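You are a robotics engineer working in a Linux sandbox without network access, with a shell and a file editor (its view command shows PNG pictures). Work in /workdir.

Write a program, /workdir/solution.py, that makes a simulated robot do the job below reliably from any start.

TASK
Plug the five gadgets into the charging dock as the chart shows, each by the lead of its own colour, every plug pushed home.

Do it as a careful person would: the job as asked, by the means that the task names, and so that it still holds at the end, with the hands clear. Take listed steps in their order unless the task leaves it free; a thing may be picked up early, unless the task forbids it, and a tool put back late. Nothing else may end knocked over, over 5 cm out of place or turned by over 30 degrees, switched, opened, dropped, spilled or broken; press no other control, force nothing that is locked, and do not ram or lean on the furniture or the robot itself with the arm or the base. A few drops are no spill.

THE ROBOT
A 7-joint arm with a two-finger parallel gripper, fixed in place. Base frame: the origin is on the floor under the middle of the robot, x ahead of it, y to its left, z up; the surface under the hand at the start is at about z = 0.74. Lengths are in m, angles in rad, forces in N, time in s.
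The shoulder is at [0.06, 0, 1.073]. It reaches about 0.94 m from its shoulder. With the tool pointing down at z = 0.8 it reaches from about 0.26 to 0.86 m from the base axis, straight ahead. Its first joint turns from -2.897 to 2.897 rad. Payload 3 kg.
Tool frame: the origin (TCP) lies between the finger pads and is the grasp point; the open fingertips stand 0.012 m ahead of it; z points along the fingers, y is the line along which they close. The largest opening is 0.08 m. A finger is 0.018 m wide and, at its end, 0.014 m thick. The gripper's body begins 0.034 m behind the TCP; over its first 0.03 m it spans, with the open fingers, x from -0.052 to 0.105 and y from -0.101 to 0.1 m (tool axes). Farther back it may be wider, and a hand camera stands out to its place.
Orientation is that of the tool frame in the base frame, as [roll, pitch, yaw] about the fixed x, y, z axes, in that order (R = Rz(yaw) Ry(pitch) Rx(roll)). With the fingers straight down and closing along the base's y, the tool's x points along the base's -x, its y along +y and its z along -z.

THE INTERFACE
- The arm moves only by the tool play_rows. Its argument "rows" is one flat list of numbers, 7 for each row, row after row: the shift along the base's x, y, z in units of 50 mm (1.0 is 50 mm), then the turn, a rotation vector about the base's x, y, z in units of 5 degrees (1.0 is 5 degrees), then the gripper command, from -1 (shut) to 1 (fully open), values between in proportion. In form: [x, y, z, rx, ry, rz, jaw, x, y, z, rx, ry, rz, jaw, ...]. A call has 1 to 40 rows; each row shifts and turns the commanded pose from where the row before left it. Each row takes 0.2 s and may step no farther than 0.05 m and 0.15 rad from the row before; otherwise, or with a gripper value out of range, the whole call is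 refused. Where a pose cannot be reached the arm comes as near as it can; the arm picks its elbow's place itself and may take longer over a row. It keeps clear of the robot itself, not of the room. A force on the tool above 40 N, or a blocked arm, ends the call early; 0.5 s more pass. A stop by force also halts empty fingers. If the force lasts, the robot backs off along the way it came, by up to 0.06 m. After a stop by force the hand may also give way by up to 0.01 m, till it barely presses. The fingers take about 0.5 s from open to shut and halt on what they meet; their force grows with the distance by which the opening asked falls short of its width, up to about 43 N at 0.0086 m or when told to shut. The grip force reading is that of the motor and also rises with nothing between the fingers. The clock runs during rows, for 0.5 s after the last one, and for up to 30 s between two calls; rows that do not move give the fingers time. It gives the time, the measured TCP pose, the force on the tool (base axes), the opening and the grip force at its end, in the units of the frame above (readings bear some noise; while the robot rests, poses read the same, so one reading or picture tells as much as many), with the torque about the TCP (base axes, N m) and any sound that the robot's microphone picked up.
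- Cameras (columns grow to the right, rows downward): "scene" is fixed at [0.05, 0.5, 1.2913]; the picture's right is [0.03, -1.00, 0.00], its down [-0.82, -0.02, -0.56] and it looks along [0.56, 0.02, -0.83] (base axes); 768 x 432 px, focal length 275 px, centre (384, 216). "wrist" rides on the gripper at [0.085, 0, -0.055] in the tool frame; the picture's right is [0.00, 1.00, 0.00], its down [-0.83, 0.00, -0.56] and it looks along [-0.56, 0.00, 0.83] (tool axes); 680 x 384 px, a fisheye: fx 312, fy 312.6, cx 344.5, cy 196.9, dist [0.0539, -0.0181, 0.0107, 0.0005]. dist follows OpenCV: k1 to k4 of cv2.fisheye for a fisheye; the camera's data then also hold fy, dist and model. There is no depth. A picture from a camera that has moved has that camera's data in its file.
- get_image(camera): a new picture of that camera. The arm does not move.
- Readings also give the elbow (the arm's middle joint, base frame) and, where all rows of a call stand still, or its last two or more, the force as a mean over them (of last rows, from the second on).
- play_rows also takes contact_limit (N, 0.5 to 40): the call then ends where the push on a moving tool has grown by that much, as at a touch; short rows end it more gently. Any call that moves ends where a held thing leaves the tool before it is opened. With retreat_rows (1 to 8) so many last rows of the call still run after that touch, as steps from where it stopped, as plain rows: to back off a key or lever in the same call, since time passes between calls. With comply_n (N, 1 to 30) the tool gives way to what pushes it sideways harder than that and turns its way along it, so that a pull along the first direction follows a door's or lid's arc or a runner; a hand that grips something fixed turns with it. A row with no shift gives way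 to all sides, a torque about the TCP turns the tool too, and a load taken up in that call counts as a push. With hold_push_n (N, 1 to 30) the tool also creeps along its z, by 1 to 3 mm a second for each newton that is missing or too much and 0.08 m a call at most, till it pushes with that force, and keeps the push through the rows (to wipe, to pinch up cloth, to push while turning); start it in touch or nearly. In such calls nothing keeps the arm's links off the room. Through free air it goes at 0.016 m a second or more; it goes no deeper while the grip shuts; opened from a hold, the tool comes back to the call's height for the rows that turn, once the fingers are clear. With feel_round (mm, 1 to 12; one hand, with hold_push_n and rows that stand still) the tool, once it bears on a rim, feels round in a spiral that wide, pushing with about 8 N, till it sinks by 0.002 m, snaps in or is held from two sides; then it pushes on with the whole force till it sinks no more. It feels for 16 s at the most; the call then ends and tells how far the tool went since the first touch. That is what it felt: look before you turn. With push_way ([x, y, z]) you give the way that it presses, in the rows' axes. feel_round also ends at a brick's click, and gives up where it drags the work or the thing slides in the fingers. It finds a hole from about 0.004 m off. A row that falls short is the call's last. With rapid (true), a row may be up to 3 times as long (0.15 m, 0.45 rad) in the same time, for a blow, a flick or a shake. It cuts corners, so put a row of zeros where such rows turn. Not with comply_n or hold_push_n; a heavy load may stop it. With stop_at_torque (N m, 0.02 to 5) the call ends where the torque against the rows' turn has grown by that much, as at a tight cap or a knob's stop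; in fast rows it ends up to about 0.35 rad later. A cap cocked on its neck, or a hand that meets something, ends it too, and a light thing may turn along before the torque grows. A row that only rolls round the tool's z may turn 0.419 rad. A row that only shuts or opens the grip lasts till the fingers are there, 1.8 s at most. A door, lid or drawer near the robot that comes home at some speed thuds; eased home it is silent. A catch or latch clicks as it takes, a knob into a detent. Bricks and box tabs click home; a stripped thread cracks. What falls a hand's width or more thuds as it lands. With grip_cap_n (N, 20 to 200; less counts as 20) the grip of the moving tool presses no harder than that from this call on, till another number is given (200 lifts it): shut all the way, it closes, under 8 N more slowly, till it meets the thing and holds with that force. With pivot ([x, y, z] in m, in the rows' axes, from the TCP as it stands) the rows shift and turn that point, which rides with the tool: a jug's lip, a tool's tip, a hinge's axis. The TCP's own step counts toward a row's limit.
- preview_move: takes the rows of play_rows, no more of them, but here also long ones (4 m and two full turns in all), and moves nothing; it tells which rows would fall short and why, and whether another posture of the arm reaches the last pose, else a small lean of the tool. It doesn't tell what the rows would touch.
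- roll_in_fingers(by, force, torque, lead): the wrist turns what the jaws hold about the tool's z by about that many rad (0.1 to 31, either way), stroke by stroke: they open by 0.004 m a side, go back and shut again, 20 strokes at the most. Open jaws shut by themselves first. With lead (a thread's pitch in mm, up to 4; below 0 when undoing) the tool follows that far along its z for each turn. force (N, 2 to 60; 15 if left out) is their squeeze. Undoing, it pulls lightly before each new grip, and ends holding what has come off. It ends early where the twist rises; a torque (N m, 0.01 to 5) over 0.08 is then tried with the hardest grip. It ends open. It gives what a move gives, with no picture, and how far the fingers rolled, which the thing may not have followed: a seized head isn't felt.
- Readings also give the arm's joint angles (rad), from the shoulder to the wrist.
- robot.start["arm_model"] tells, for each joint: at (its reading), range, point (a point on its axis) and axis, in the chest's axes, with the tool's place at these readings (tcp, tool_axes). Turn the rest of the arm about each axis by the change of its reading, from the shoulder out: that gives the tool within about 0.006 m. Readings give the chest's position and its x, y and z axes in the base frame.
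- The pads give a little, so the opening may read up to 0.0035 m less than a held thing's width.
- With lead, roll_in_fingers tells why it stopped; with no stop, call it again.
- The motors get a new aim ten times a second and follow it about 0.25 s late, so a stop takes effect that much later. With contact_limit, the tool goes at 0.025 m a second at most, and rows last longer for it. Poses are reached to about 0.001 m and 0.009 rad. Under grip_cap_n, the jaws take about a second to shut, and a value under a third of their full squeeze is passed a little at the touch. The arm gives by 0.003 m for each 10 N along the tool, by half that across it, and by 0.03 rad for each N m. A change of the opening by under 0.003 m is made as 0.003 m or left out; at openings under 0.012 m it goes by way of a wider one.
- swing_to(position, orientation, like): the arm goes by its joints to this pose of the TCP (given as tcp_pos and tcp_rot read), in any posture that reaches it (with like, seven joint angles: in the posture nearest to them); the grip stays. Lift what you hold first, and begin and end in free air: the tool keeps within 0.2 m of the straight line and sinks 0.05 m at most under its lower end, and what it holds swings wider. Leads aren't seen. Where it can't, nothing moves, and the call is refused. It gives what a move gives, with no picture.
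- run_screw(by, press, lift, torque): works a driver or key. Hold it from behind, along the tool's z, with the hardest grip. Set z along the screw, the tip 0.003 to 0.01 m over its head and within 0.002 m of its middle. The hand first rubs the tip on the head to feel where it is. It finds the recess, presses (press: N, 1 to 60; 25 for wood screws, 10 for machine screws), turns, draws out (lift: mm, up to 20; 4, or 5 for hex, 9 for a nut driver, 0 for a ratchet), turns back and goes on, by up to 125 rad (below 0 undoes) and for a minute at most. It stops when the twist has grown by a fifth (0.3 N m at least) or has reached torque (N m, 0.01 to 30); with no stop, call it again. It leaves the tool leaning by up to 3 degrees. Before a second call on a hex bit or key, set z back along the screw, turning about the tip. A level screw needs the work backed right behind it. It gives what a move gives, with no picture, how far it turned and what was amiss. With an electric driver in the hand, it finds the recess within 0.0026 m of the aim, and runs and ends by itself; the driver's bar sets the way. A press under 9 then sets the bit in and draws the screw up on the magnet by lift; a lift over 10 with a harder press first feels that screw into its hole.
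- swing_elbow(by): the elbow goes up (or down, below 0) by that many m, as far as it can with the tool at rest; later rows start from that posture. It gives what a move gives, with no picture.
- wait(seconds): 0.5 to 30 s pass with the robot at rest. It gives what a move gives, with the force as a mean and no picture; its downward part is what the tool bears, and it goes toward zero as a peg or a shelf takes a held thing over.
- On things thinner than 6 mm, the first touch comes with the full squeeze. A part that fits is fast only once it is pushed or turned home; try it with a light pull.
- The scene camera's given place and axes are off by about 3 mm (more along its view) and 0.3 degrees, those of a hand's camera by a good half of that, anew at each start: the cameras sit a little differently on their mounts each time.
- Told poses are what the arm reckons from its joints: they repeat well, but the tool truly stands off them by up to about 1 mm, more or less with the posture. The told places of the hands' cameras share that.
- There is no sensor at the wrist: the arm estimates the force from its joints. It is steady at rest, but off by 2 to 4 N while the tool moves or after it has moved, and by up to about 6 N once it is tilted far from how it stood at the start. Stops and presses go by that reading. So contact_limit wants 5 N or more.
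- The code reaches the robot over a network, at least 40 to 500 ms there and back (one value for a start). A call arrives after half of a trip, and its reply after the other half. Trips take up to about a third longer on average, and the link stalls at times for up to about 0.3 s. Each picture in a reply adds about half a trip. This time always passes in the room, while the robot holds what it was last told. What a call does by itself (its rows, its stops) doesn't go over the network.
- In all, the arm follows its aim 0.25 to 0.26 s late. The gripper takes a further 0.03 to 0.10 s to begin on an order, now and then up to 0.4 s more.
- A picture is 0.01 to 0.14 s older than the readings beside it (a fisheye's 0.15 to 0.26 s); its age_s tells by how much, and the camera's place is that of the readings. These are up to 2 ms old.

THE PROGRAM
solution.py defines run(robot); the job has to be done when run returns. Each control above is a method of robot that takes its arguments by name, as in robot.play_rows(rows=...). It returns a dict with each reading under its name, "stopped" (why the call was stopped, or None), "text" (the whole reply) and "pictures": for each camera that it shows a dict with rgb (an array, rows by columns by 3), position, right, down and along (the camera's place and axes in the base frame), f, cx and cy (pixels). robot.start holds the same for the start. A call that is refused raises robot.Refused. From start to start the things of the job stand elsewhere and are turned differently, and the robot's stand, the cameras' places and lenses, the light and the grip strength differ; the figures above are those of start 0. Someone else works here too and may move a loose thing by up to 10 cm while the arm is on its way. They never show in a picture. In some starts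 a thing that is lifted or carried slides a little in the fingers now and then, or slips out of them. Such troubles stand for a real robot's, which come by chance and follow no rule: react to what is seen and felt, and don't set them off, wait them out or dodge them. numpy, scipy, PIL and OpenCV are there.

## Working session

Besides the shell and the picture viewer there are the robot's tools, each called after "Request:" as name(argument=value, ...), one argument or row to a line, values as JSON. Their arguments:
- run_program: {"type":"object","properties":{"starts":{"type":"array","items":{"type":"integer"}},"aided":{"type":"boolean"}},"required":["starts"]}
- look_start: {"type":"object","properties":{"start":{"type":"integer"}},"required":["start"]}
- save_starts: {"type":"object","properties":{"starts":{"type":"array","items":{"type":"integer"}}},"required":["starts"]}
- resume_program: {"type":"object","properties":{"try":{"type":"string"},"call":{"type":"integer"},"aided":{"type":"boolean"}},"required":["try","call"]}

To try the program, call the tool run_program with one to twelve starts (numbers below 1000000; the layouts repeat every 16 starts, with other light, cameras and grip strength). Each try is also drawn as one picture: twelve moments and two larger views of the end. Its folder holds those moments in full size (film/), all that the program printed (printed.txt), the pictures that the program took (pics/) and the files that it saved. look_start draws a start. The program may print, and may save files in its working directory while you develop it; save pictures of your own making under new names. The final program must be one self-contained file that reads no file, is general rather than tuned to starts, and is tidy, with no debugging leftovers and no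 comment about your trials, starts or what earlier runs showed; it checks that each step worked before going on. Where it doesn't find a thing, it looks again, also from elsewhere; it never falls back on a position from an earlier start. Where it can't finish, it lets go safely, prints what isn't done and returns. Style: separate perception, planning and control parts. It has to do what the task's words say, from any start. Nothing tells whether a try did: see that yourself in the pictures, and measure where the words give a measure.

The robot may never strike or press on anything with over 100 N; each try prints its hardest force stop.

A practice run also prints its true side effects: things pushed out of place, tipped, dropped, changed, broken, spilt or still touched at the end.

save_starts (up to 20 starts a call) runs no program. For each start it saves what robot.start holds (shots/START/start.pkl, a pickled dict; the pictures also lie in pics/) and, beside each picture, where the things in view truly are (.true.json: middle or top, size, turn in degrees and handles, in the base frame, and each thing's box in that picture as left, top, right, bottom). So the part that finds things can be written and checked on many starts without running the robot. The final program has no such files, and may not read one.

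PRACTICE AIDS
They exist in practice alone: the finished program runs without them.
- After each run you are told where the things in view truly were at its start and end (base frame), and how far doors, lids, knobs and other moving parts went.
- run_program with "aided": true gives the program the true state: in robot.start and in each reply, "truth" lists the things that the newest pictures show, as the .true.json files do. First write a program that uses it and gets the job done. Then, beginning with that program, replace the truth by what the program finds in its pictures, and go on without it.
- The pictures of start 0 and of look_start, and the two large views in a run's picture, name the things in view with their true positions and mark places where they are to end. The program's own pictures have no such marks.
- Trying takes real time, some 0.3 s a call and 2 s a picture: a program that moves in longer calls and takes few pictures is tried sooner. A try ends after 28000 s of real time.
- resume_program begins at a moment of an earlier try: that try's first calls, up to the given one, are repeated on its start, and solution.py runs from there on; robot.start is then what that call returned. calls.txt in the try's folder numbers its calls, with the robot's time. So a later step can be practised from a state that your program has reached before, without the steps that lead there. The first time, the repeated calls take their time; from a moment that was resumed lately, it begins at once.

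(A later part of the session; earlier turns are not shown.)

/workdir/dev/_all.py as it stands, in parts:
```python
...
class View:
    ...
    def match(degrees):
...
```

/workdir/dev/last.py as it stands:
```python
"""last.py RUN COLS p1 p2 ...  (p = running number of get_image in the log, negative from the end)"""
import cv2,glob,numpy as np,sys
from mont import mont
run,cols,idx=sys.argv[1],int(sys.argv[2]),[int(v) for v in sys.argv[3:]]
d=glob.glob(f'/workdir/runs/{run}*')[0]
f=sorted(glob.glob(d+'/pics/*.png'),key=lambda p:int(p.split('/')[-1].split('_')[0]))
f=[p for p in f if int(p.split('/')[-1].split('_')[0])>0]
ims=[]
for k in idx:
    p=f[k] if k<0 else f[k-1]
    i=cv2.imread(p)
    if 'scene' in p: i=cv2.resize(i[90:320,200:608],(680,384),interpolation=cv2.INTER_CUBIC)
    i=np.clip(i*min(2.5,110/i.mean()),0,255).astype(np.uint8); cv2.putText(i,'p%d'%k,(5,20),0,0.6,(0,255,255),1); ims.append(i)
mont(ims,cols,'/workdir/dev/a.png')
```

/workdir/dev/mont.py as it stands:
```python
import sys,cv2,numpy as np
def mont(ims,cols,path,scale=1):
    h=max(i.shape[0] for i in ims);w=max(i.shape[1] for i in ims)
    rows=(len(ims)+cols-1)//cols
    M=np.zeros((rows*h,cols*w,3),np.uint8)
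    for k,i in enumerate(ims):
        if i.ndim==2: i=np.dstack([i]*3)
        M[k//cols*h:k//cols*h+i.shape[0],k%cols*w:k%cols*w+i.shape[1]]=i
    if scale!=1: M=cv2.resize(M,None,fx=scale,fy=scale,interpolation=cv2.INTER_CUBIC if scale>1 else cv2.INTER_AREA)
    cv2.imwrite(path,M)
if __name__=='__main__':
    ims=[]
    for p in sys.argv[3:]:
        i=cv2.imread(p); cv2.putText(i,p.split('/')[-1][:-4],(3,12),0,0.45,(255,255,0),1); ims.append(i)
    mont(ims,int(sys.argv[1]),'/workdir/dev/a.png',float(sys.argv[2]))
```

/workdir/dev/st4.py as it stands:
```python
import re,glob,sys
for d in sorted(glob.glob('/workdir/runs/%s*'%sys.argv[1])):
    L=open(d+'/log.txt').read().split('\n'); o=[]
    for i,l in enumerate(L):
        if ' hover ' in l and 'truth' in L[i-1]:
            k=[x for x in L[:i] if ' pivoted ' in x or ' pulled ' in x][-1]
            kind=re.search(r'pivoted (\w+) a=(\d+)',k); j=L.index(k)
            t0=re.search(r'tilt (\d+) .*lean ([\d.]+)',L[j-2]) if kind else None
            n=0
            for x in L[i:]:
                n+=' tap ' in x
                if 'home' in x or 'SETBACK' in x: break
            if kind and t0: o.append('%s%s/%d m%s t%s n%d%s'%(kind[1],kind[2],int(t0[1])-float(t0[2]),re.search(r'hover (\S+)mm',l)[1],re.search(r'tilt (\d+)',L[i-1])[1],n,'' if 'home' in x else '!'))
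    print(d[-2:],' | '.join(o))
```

```bash
cd /workdir/dev; cat > st7.py <<'E'
"""pivot statistics"""
import sys,re,glob
for run in sys.argv[1:]:
  for d in sorted(glob.glob(f'/workdir/runs/{run}*')):
    print('==',d.split('/')[-1]); cur=None; before=None
    for l in open(d+'/log.txt'):
        m=re.match(r'\[(\d+) t(\d+) p(\d+)\] +(\S+) ?(.*)',l)
        if not m: continue
        c,t,p,k,r=m.groups(); r=re.sub(r'\[ +','[',re.sub(r' +',' ',r))
        if k=='along': before=re.search(r'(\w+) a=([-\d.]+).*?(hold\[.*?\])',r).groups()
        if k=='prop': cur='%s %s a%s %s %s t%s by%s '%(c,*before,'D' if '33.6' in r else 'T',*r.split(']')[1].split()[:2]); F=[]
        if k=='stroked' and cur:
            v=[float(x) for x in r.split('[')[1].split(']')[0].split()]; F.append('%.0f/%.0f'%((v[0]**2+v[1]**2)**.5,v[2]))
        if k=='pivoted' and cur:
            before=re.search(r'(\w+) a=([-\d.]+).*?(hold\[.*?\])',r).groups(); print(cur,' '.join(F),'->',before[1],before[2]); cur=None
E
python3 st7.py 048; python3 st4.py 048
```

```text
== 048_start42
47 W a44.1 hold[-6.1 0.3 10. ] D t-5 by-18  3/10 5/7 4/5 -> 30.1 hold[-6.3 0.1 8.7]
107 sE a44.3 hold[-4.8 -0.1 8.2] D t-5 by-20  6/12 5/9 4/8 -> 36.2 hold[-4.8 0. 6.9]
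124 sE a36.2 hold[-4.8 0. 6.9] D t-5 by-12  3/8 2/6 -> 34.4 hold[-5.1 0.1 6.3]
139 sE a34.4 hold[-5.1 0.1 6.3] D t-5 by-10  4/9 5/7 -> 32.0 hold[-5.3 0.1 6.2]
196 sE a50.9 hold[-3.9 0.2 9. ] D t0 by-26  4/8 5/8 5/7 5/9 -> 35.4 hold[-3.3 0.3 6.4]
214 sE a35.4 hold[-3.3 0.3 6.4] D t-5 by-11  4/8 3/7 -> 29.3 hold[-3.7 0.2 6.3]
229 sE a29.3 hold[-3.7 0.2 6.3] T t-5 by-5  5/9 -> 29.9 hold[-3.3 0.3 5.9]
243 sE a29.9 hold[-3.3 0.3 5.9] T t-5 by-5  3/12 -> 29.4 hold[-2.9 0.3 5.5]
293 sE a50.7 hold[-4.9 0.1 7.7] D t0 by-26  6/11 6/11 4/6 5/7 -> 36.1 hold[-5.1 0.2 4.5]
311 sE a36.1 hold[-5.1 0.2 4.5] D t-5 by-14  4/8 4/7 3/8 -> 29.0 hold[-4.7 0.1 5.4]
328 sE a29.0 hold[-4.7 0.1 5.4] D t-5 by-4  1/9 -> 28.2 hold[-3.9 0.2 4.8]
379 W a44.2 hold[-5.3 0. 10.5] T t4 by-18  5/10 5/10 5/7 -> 29.1 hold[-7.3 0.4 9.6]
439 sE a54.6 hold[-5.4 0.1 5. ] D t4 by-28  4/9 5/9 5/9 4/8 4/6 -> 37.0 hold[-3.9 0.2 2.4]
457 sE a37.0 hold[-3.9 0.2 2.4] D t-5 by-11  4/9 5/7 -> 36.7 hold[-2.4 0.1 2.9]
473 sE a36.7 hold[-2.4 0.1 2.9] D t-5 by-10  4/8 4/10 -> 32.7 hold[-2.6 0.1 2.6]
534 W a44.2 hold[-5.3 0. 9.1] T t4 by-18  5/11 6/8 4/10 -> 28.6 hold[-6.5 0.3 8.3]
612 sE a55.3 hold[-4.2 0.1 5.1] D t4 by-29  5/12 6/12 6/12 5/8 4/9 -> 38.6 hold[-4.5 0.1 2.4]
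631 sE a38.6 hold[-4.5 0.1 2.4] D t-5 by-12  3/12 4/9 -> 37.2 hold[-4.7 0.1 2.1]
647 sE a37.2 hold[-4.7 0.1 2.1] D t-5 by-11  5/9 4/7 -> 33.1 hold[-4.1 0.1 1. ]
741 s a59.3 hold[-4.9 -0.4 9.3] D t9 by-33  4/13 3/12 3/12 4/10 2/7 -> 35.5 hold[-6.1 0.2 7.3]
797 W a44.2 hold[-6.2 -0. 9.6] T t4 by-18  6/12 4/10 4/7 -> 32.8 hold[-9.2 0.2 9.2]
858 r a51.0 hold[-8.8 0.1 9. ] D t0 by-24  4/11 5/8 5/8 5/8 -> 41.6 hold[-8.1 0.2 7.2]
913 W a44.1 hold[-5.3 0.3 9. ] T t4 by-18  6/10 6/10 4/9 -> 32.7 hold[-5.7 0.1 8.2]
== 048_start45
41 W a44.0 hold[-4.7 0.3 10.7] T t4 by-17  3/10 2/11 3/7 -> 23.5 hold[-7.3 0.4 10.8]
102 r a52.9 hold[-3.6 0.3 7.6] D t0 by-26  5/7 5/9 6/7 5/6 -> 37.0 hold[-2.6 0.1 4.6]
157 W a51.9 hold[-5.4 0.1 9.7] D t-5 by-25  4/6 3/10 2/8 2/7 -> 26.1 hold[-7.7 0.1 9.5]
355 W a43.9 hold[-6. 0.2 9.4] T t4 by-17  2/14 2/12 0/10 -> 29.6 hold[-8.6 0.4 8.8]
412 s a54.4 hold[-5.5 0. 7.6] D t4 by-28  5/12 7/11 7/10 4/12 5/11 -> 32.7 hold[-7. 0.2 6.5]
471 W a50.6 hold[-1.8 0.2 12.4] T t9 by-24  3/11 5/10 3/7 3/8 -> 27.6 hold[-6.7 0.1 11.8]
517 W a50.4 hold[-5.7 0.2 8.3] D t-5 by-24  6/9 4/9 6/5 5/5 -> 28.4 hold[-4.7 0.2 4.9]
584 s a50.8 hold[-6. 0.1 8.6] D t0 by-24  6/9 6/8 4/5 4/9 -> 20.6 hold[-6.8 0.2 9.2]
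673 W a43.8 hold[-4.2 -0. 10.7] T t4 by-17  2/9 4/11 3/9 -> 33.6 hold[-5.8 0. 10. ]
730 s a57.7 hold[-6.9 0.3 8. ] D t9 by-31  7/14 8/13 7/12 2/8 4/10 -> 32.1 hold[-8.3 0.3 5.6]
== 048_start47
42 W a44.1 hold[-6.2 -0. 8.9] T t4 by-18  4/10 5/9 3/10 -> 28.8 hold[-8. -0.2 8.1]
99 s a53.7 hold[-5.1 -0.2 7.5] D t0 by-27  4/8 3/6 2/7 2/5 -> 31.3 hold[-6. -0.1 5.4]
158 W a44.0 hold[-5.5 -0.2 10.3] T t4 by-17  3/10 2/12 1/10 -> 34.1 hold[-6.9 0.1 9.7]
245 sE a54.3 hold[-5.6 -0.1 5.1] D t4 by-28  4/10 4/11 4/10 3/7 2/7 -> 34.2 hold[-6.1 -0.2 1.6]
264 sE a34.2 hold[-6.1 -0.2 1.6] D t-5 by-8  4/10 2/10 -> 32.9 hold[-6.2 -0.2 1.1]
280 sE a32.9 hold[-6.2 -0.2 1.1] D t-5 by-6  4/6 -> 34.1 hold[-6.4 -0.2 1.1]
294 sE a34.1 hold[-6.4 -0.2 1.1] D t-5 by-8  3/7 3/8 -> 32.2 hold[-6.4 -0.2 0.7]
340 s a58.8 hold[-6.3 -0.1 8.8] D t9 by-32  3/12 3/9 3/10 1/8 2/4 -> 30.8 hold[-8.9 -0. 6.5]
395 W a43.7 hold[-5.1 -0.2 10.3] T t4 by-17  2/12 1/12 2/12 -> 30.2 hold[-7.6 0. 9.3]
455 sE a55.1 hold[-5.5 -0. 5.6] D t4 by-29  6/10 5/10 3/10 3/7 2/6 -> 39.4 hold[-5.6 -0.1 2.2]
473 sE a39.4 hold[-5.6 -0.1 2.2] D t-5 by-13  3/7 2/7 -> 34.2 hold[-5.2 0. 0.7]
488 sE a34.2 hold[-5.2 0. 0.7] D t-5 by-10  3/10 3/8 -> 31.3 hold[-5.8 -0.1 0. ]
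504 sE a31.3 hold[-5.8 -0.1 0. ] D t-5 by-7  2/9 4/11 -> 31.7 hold[-6.2 -0.1 0. ]
551 s a51.1 hold[-5.9 -0.2 6.5] D t0 by-25  4/8 2/8 2/8 1/5 -> 26.2 hold[-5.8 -0.1 3.5]
605 W a44.2 hold[-4.9 0. 11.3] T t4 by-18  4/12 3/12 3/10 -> 33.9 hold[-5.5 -0.1 9.7]
696 r a50.9 hold[-6.5 -0.2 7.7] D t0 by-24  3/8 3/8 2/8 2/6 -> 36.7 hold[-5.6 -0.2 4.6]
751 W a44.4 hold[-4.8 0. 10. ] T t4 by-18  5/12 4/12 3/12 -> 27.9 hold[-7.2 -0.1 9.6]
809 s a55.7 hold[-7.3 -0.4 7.1] D t4 by-29  3/10 2/9 2/7 1/4 1/8 -> 20.4 hold[-7.5 -0.4 2.6]
42 W30/30 m-0.1 t1 n1 | sE28/27 m0.1 t0 n1 | W29/28 m-0.2 t1 n2 | sE32/40 m-0.1 t8 n1 | W28/28 m-0.3 t5 n4 | W28/28 m-0.5 t12 n4 | s35/33 m0.0 t1 n1 | W32/29 m-0.2 t3 n1 | r41/44 m-0.1 t8 n1 | W32/34 m-0.1 t2 n0! | W32/34 m-0.1 t2 n0! | W32/34 m0.0 t2 n0!
45 W23/25 m-0.1 t3 n2 | r37/43 m-0.2 t7 n1 | W26/33 m-0.0 t7 n8 | W26/33 m0.2 t8 n1 | W29/28 m-0.3 t1 n1 | s32/35 m0.0 t4 n1 | W28/25 m-0.1 t3 n2 | s20/39 m-0.1 t20 n8 | s20/39 m-0.1 t19 n1 | W33/34 m-0.2 t1 n1 | s32/32 m-0.2 t1 n2
47 W28/28 m-0.2 t0 n1 | s31/29 m-0.1 t2 n2 | W34/38 m-0.0 t5 n8 | W34/38 m0.3 t8 n1 | s30/30 m-0.1 t0 n1 | W30/29 m-0.1 t1 n1 | s26/24 m-0.0 t2 n1 | W33/37 m-0.0 t4 n9 | W33/37 m0.3 t7 n2 | r36/41 m-0.2 t5 n1 | W27/27 m-0.1 t0 n1 | s20/20 m0.1 t0 n1
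```

```bash
cd /workdir/dev; ./sl 048_start45 227 340 190 | grep -v -E "\] push"; ./sl 048_start42 925 975 170; python3 last.py 048_start45 2 29 31 32 33 34 35
```

```text
[227 p29] next pink s [84.9 -88.3 4. ] hd-0 p0 m0.09
[231 p30] over s [85. -88.7 7.2] hd-6 p-16 m0.02 18.09 21.5mm
[234 p30] down 0.2mm 18.11 21.5mm
[235 p30] shut s a=58.3 yaw=0.0 hold[-7.9 -0. 7. ] tip[15.7 0. 21.6] 18.11 11.5mm 41.10
[237 p31] truth hold~ [0.4 -0.8 8.4] site [86.2 -88.4 10. ] tilt 60 yaw -142.00 lean 18.05
[237 p31] along 4.8mm 81 s a=58.3 yaw=0.0 hold[-7.4 0.3 7.4] tip[16.2 0.3 21.9]
[239 p31] prop [30. -21. 33.6] 9 -32 touch -1.4mm
[243 p31] stroked 14.01 [0.9 5.6 12.8]
[244 p31] stroked 11.43 [1.6 6.4 13.1]
[245 p31] stroked 9.00 [4. 5. 8.1]
[246 p31] stroked 9.00 [0.2 3.9 9.4]
[247 p31] stroked 9.00 [-1.1 4.7 5.5]
[249 p31] STOP stopped in row 3: the force on the tool changed by as much as was asked; the commanded pose now lies [4.7, 5.0, -1.8]
[249 p31] SETBACK the plug was held up on its way
[250 p32] truth hold~ [-3.2 -0.7 8.3] site [43.1 -97.5 60. ] tilt 17 yaw -105.00 lean -34.21
[251 p33] truth hold~ [-3.2 -0.7 8.3] site [43.1 -97.5 60. ] tilt 17 yaw -105.00 lean -34.21
[253 p33] STOP stopped in row 6: the force on the tool changed by as much as was asked; the commanded pose now lies [8.3, 5.4, -1.6]
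[263 p35] next pink s [38.9 -63.1 3.9] hd-67 p-1 m0.16
[263 p35] SETBACK the hand has no room round the plug
[271 p37] regrip 15.1mm
[272 p37] pulled [2.3 1.4 -3.7] 15.1mm
[275 p37] hanging [8. -233.4 414.8]
[276 p37] laid
[279 p38] truth hold~ [0.5 -0.7 11.9] site [68.1 0.7 99. ] tilt 1 yaw 45.00 lean -20.11
[279 p38] hover 1.4mm None [0.4 0.3 0.2 2.4 0.2 0. -0.4]
[281 p38] touch -1.2mm 1.30
[283 p38] leaning 6.42 5.5mm
[283 p38] grip W a=-20.6 yaw=0.0 hold[1.6 0. 9.4] tip[-10.3 0. 41. ] hole [0. 0. -2.3]
[287 p38] tap [-0. -0.] [-0.1 1. ] -2.5mm 6.80
[289 p38] tap [-0. -0.4] [0.4 -1.1] -4.6mm 5.20
[291 p38] tap [-0. -0.2] [0.4 -3.9] -6.6mm 11.80
[294 p38] tap [-0. -0.2] [-0.1 -1.3] -5.1mm 16.00
[297 p38] tap [-0. -0.] [0.1 0.4] -3.1mm 10.30
[301 p38] tap [-0.4 -0.2] [-1.1 2.7] 0.5mm 1.90
[305 p38] STOP stopped in row 2: the force on the tool passed its limit at 66 N (the readings are from after the st [-2.7, 0.3, -1.0]
[308 p38] JAM 12.1mm 24.30 [-4.1 -0.7]
[309 p39] truth hold~ [1.5 -0.2 10.3] site [68.1 -2.1 52. ] tilt 44 yaw 45.00 lean 14.78
[310 p39] STOP stopped in row 7: the force on the tool passed its limit at 51 N (the readings are from after the st [-4.0, -3.2, 6.1]
[311 p39] STOP stopped in row 3: the force on the tool passed its limit at 55 N (the readings are from after the st [-0.9, 0.4, 0.9]
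[317 p39] JAM 15.1mm 29.90 [-3.2 -0.5]
[318 p40] truth hold~ [2.4 -0.5 9.4] site [70.2 0. 50. ] tilt 50 yaw 45.00 lean 11.63
[324 p40] SETBACK the hand has no room at the socket
[325 p41] truth hold~ [3.8 -0.8 7.3] site [69.5 2.1 68. ] tilt 58 yaw 45.00 lean 4.18
[326 p42] truth hold~ [3.8 -0.8 7.3] site [69.5 2.1 68. ] tilt 58 yaw 45.00 lean 4.18
[333 p42] SHORT ["out of reach, approached as far as the arm can: row 5 (row 5: the arm would meet the robot's body; short by 0.008 m and 0.0 rad)"] [2.864, 0.543, -2.007, 2.866, 0.344, 0.32
[340 p44] next blue W [-229.4 -123.9 4.2] hd92 p-0 m0.06
[927 p117] truth hold~ [-1.6 0.3 16.7] site [236. -101. 24.] tilt 58 yaw -15.00 lean 23.78
[927 p117] expected W a=26.0 yaw=0.1 hold[-6.3 0.3 9.2] tip[8.5 0.4 39.6]
[927 p117] pivoted W a=32.7 yaw=0.1 hold[-5.7 0.1 8.2] tip[12.6 0.1 36.6] 15.0mm [-0.2 0. -0.3 -0.9]
[930 p117] hanging [94.1 -237.4 417.9]
[931 p117] laid
[934 p118] truth hold~ [-1.1 -0.9 17.5] site [35.4 1.3 98. ] tilt 2 yaw 45.00 lean -32.77
[934 p118] hover -0.1mm 0.86 [0.2 0.4 0.6 2.3 -2. 0.2 1.9]
[936 p118] touch 3.3mm 2.30
[938 p118] touch 3.4mm 2.90
[940 p118] touch 3.4mm 1.40
[943 p118] hanging [94.1 -237.4 417.9]
[944 p118] laid
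[947 p119] truth hold~ [-0.5 -1. 17.1] site [36.1 0.6 98. ] tilt 2 yaw 45.00 lean -32.72
[947 p119] hover -0.1mm 0.82 [0.4 0.4 0.4 2.3 -2. 0.1 1.9]
[949 p119] touch 3.3mm 1.80
[951 p119] touch 3.7mm 2.90
[953 p119] touch 3.5mm 1.90
[956 p119] hanging [94.1 -237.4 418. ]
[957 p119] laid
[960 p120] truth hold~ [-1.2 -0. 17.1] site [35.4 1.3 98. ] tilt 2 yaw 45.00 lean -32.49
[960 p120] hover 0.0mm 0.80 [0.4 0.4 0.4 2.3 -2. 0.1 1.9]
[962 p120] touch 3.3mm 2.50
[964 p120] touch 3.4mm 2.30
[966 p120] touch 3.3mm 3.40
[969 p120] hanging [94.1 -212.4 418. ]
[970 p120] laid
[970 p120] SETBACK the plug did not go into the hole
[971 p121] truth hold~ [-1.6 -1.4 17. ] site [36.1 2. 227. ] tilt 2 yaw 45.00 lean -33.00
[972 p122] truth hold~ [-1.1 -1.4 17.8] site [36.1 2. 226. ] tilt 2 yaw 45.00 lean -33.00
```

View /workdir/dev/a.png

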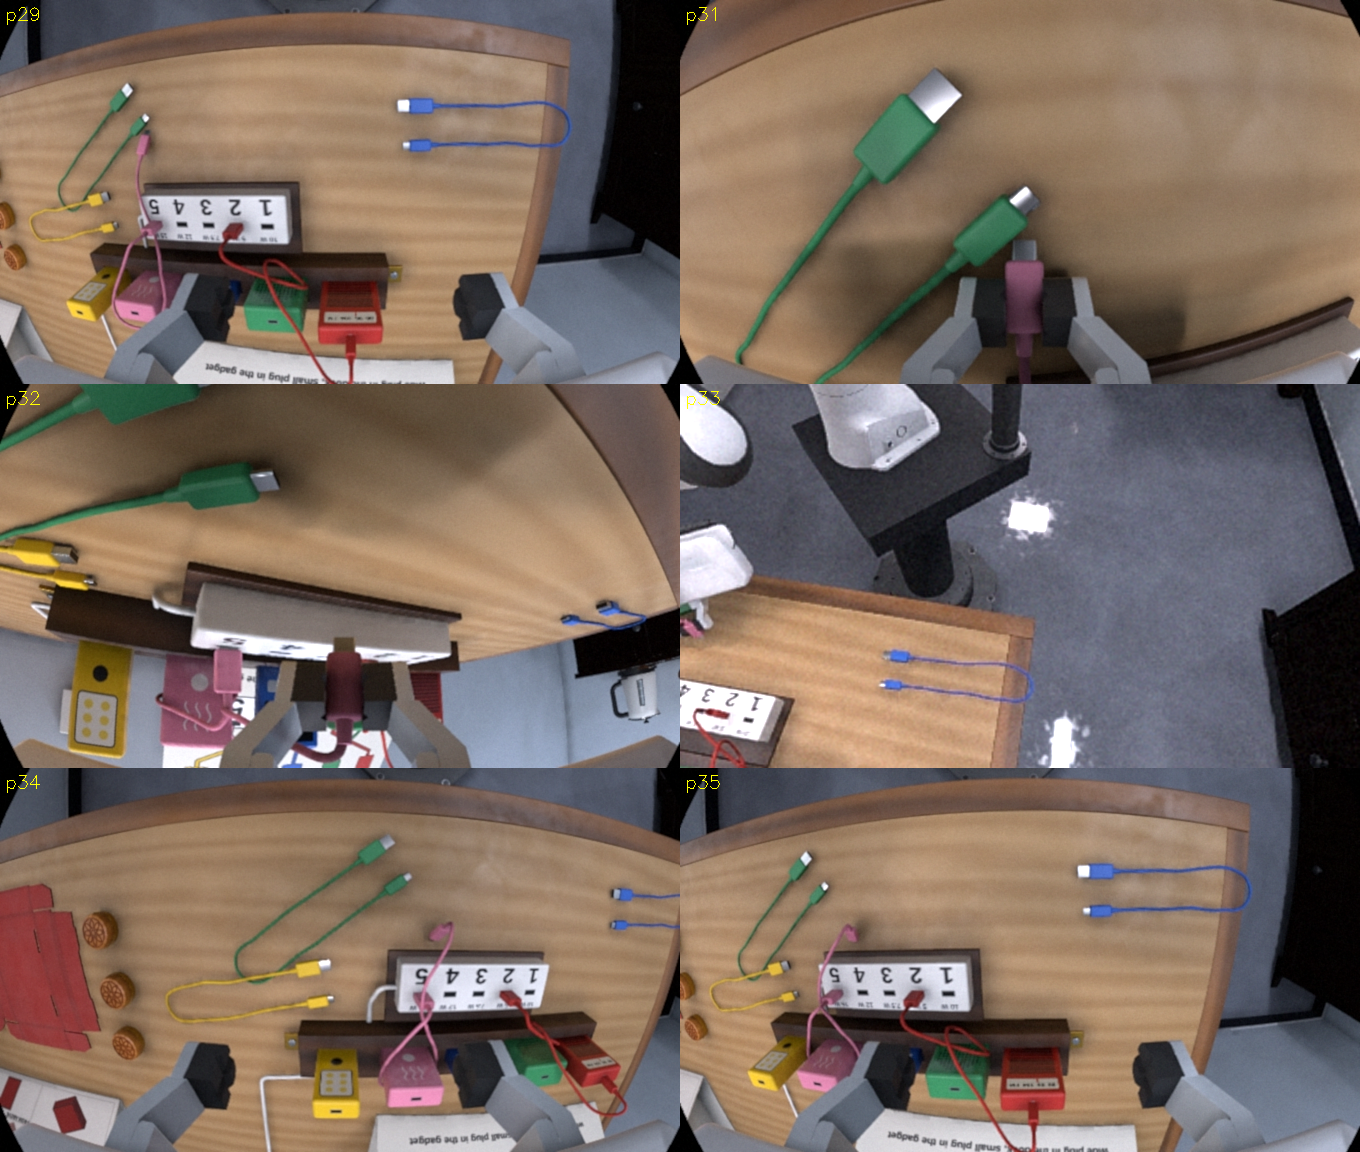

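```bash
cd /workdir/dev; python3 last.py 048_start42 2 118 120 113 122; ./sl 048_start42 555 600 150 | grep -v "] push"; grep -n "" ../runs/048_start42/calls.txt | sed -n '934,940p' | cut -c1-400
```

```text
[555 p70] truth hold~ [-1.7 -0.5 17.5] site [0.8 0.6 98. ] tilt 5 yaw 45.00 lean -28.71
[555 p70] hover -0.3mm 0.85 [1.5 0.5 -0.7 2.3 -1.3 -0.2 1.5]
[557 p70] touch 2.5mm 1.10
[559 p70] touch 2.5mm 1.10
[561 p70] touch 2.6mm 1.50
[564 p70] hanging [60.3 -237.5 418.6]
[565 p70] laid
[568 p71] truth hold~ [-0.7 -1. 16.4] site [0.8 -0.8 99. ] tilt 12 yaw 45.00 lean -28.71
[568 p71] hover -0.5mm 0.92 [1.5 0.4 -0.7 2.4 -1.1 -0.2 1.3]
[570 p71] touch -1.1mm -0.40
[572 p71] leaning 5.90 -4.6mm
[572 p71] grip W a=38.2 yaw=-0.1 hold[-5.4 0.3 7.9] tip[15.5 0.3 34.5] hole [0.1 0. -0.5]
[576 p71] tap [-0. -0.] [-0.1 -0.4] -0.7mm 10.80
[578 p71] tap [-0. 0.6] [-0.2 0.7] -0.8mm 11.30
[580 p71] tap [0.4 -0. ] [0. 0.3] -0.8mm 11.10
[583 p71] tap [0.2 -1. ] [-0.3 -1.7] 4.9mm 4.80
[586 p71] home 10.8mm 18.40 True
[589 p71] after
[597 p73] next blue sE [51.2 -120.2 5.9] hd21 p-0 m0.09
934:934 1601.4 s get_image
935:935 1602.8 s play_rows
936:936 1604.2 s play_rows
937:937 1605.4 s play_rows
938:938 1606.6 s play_rows
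939:939 1607.8 s play_rows
940:940 1609.0 s play_rows
```

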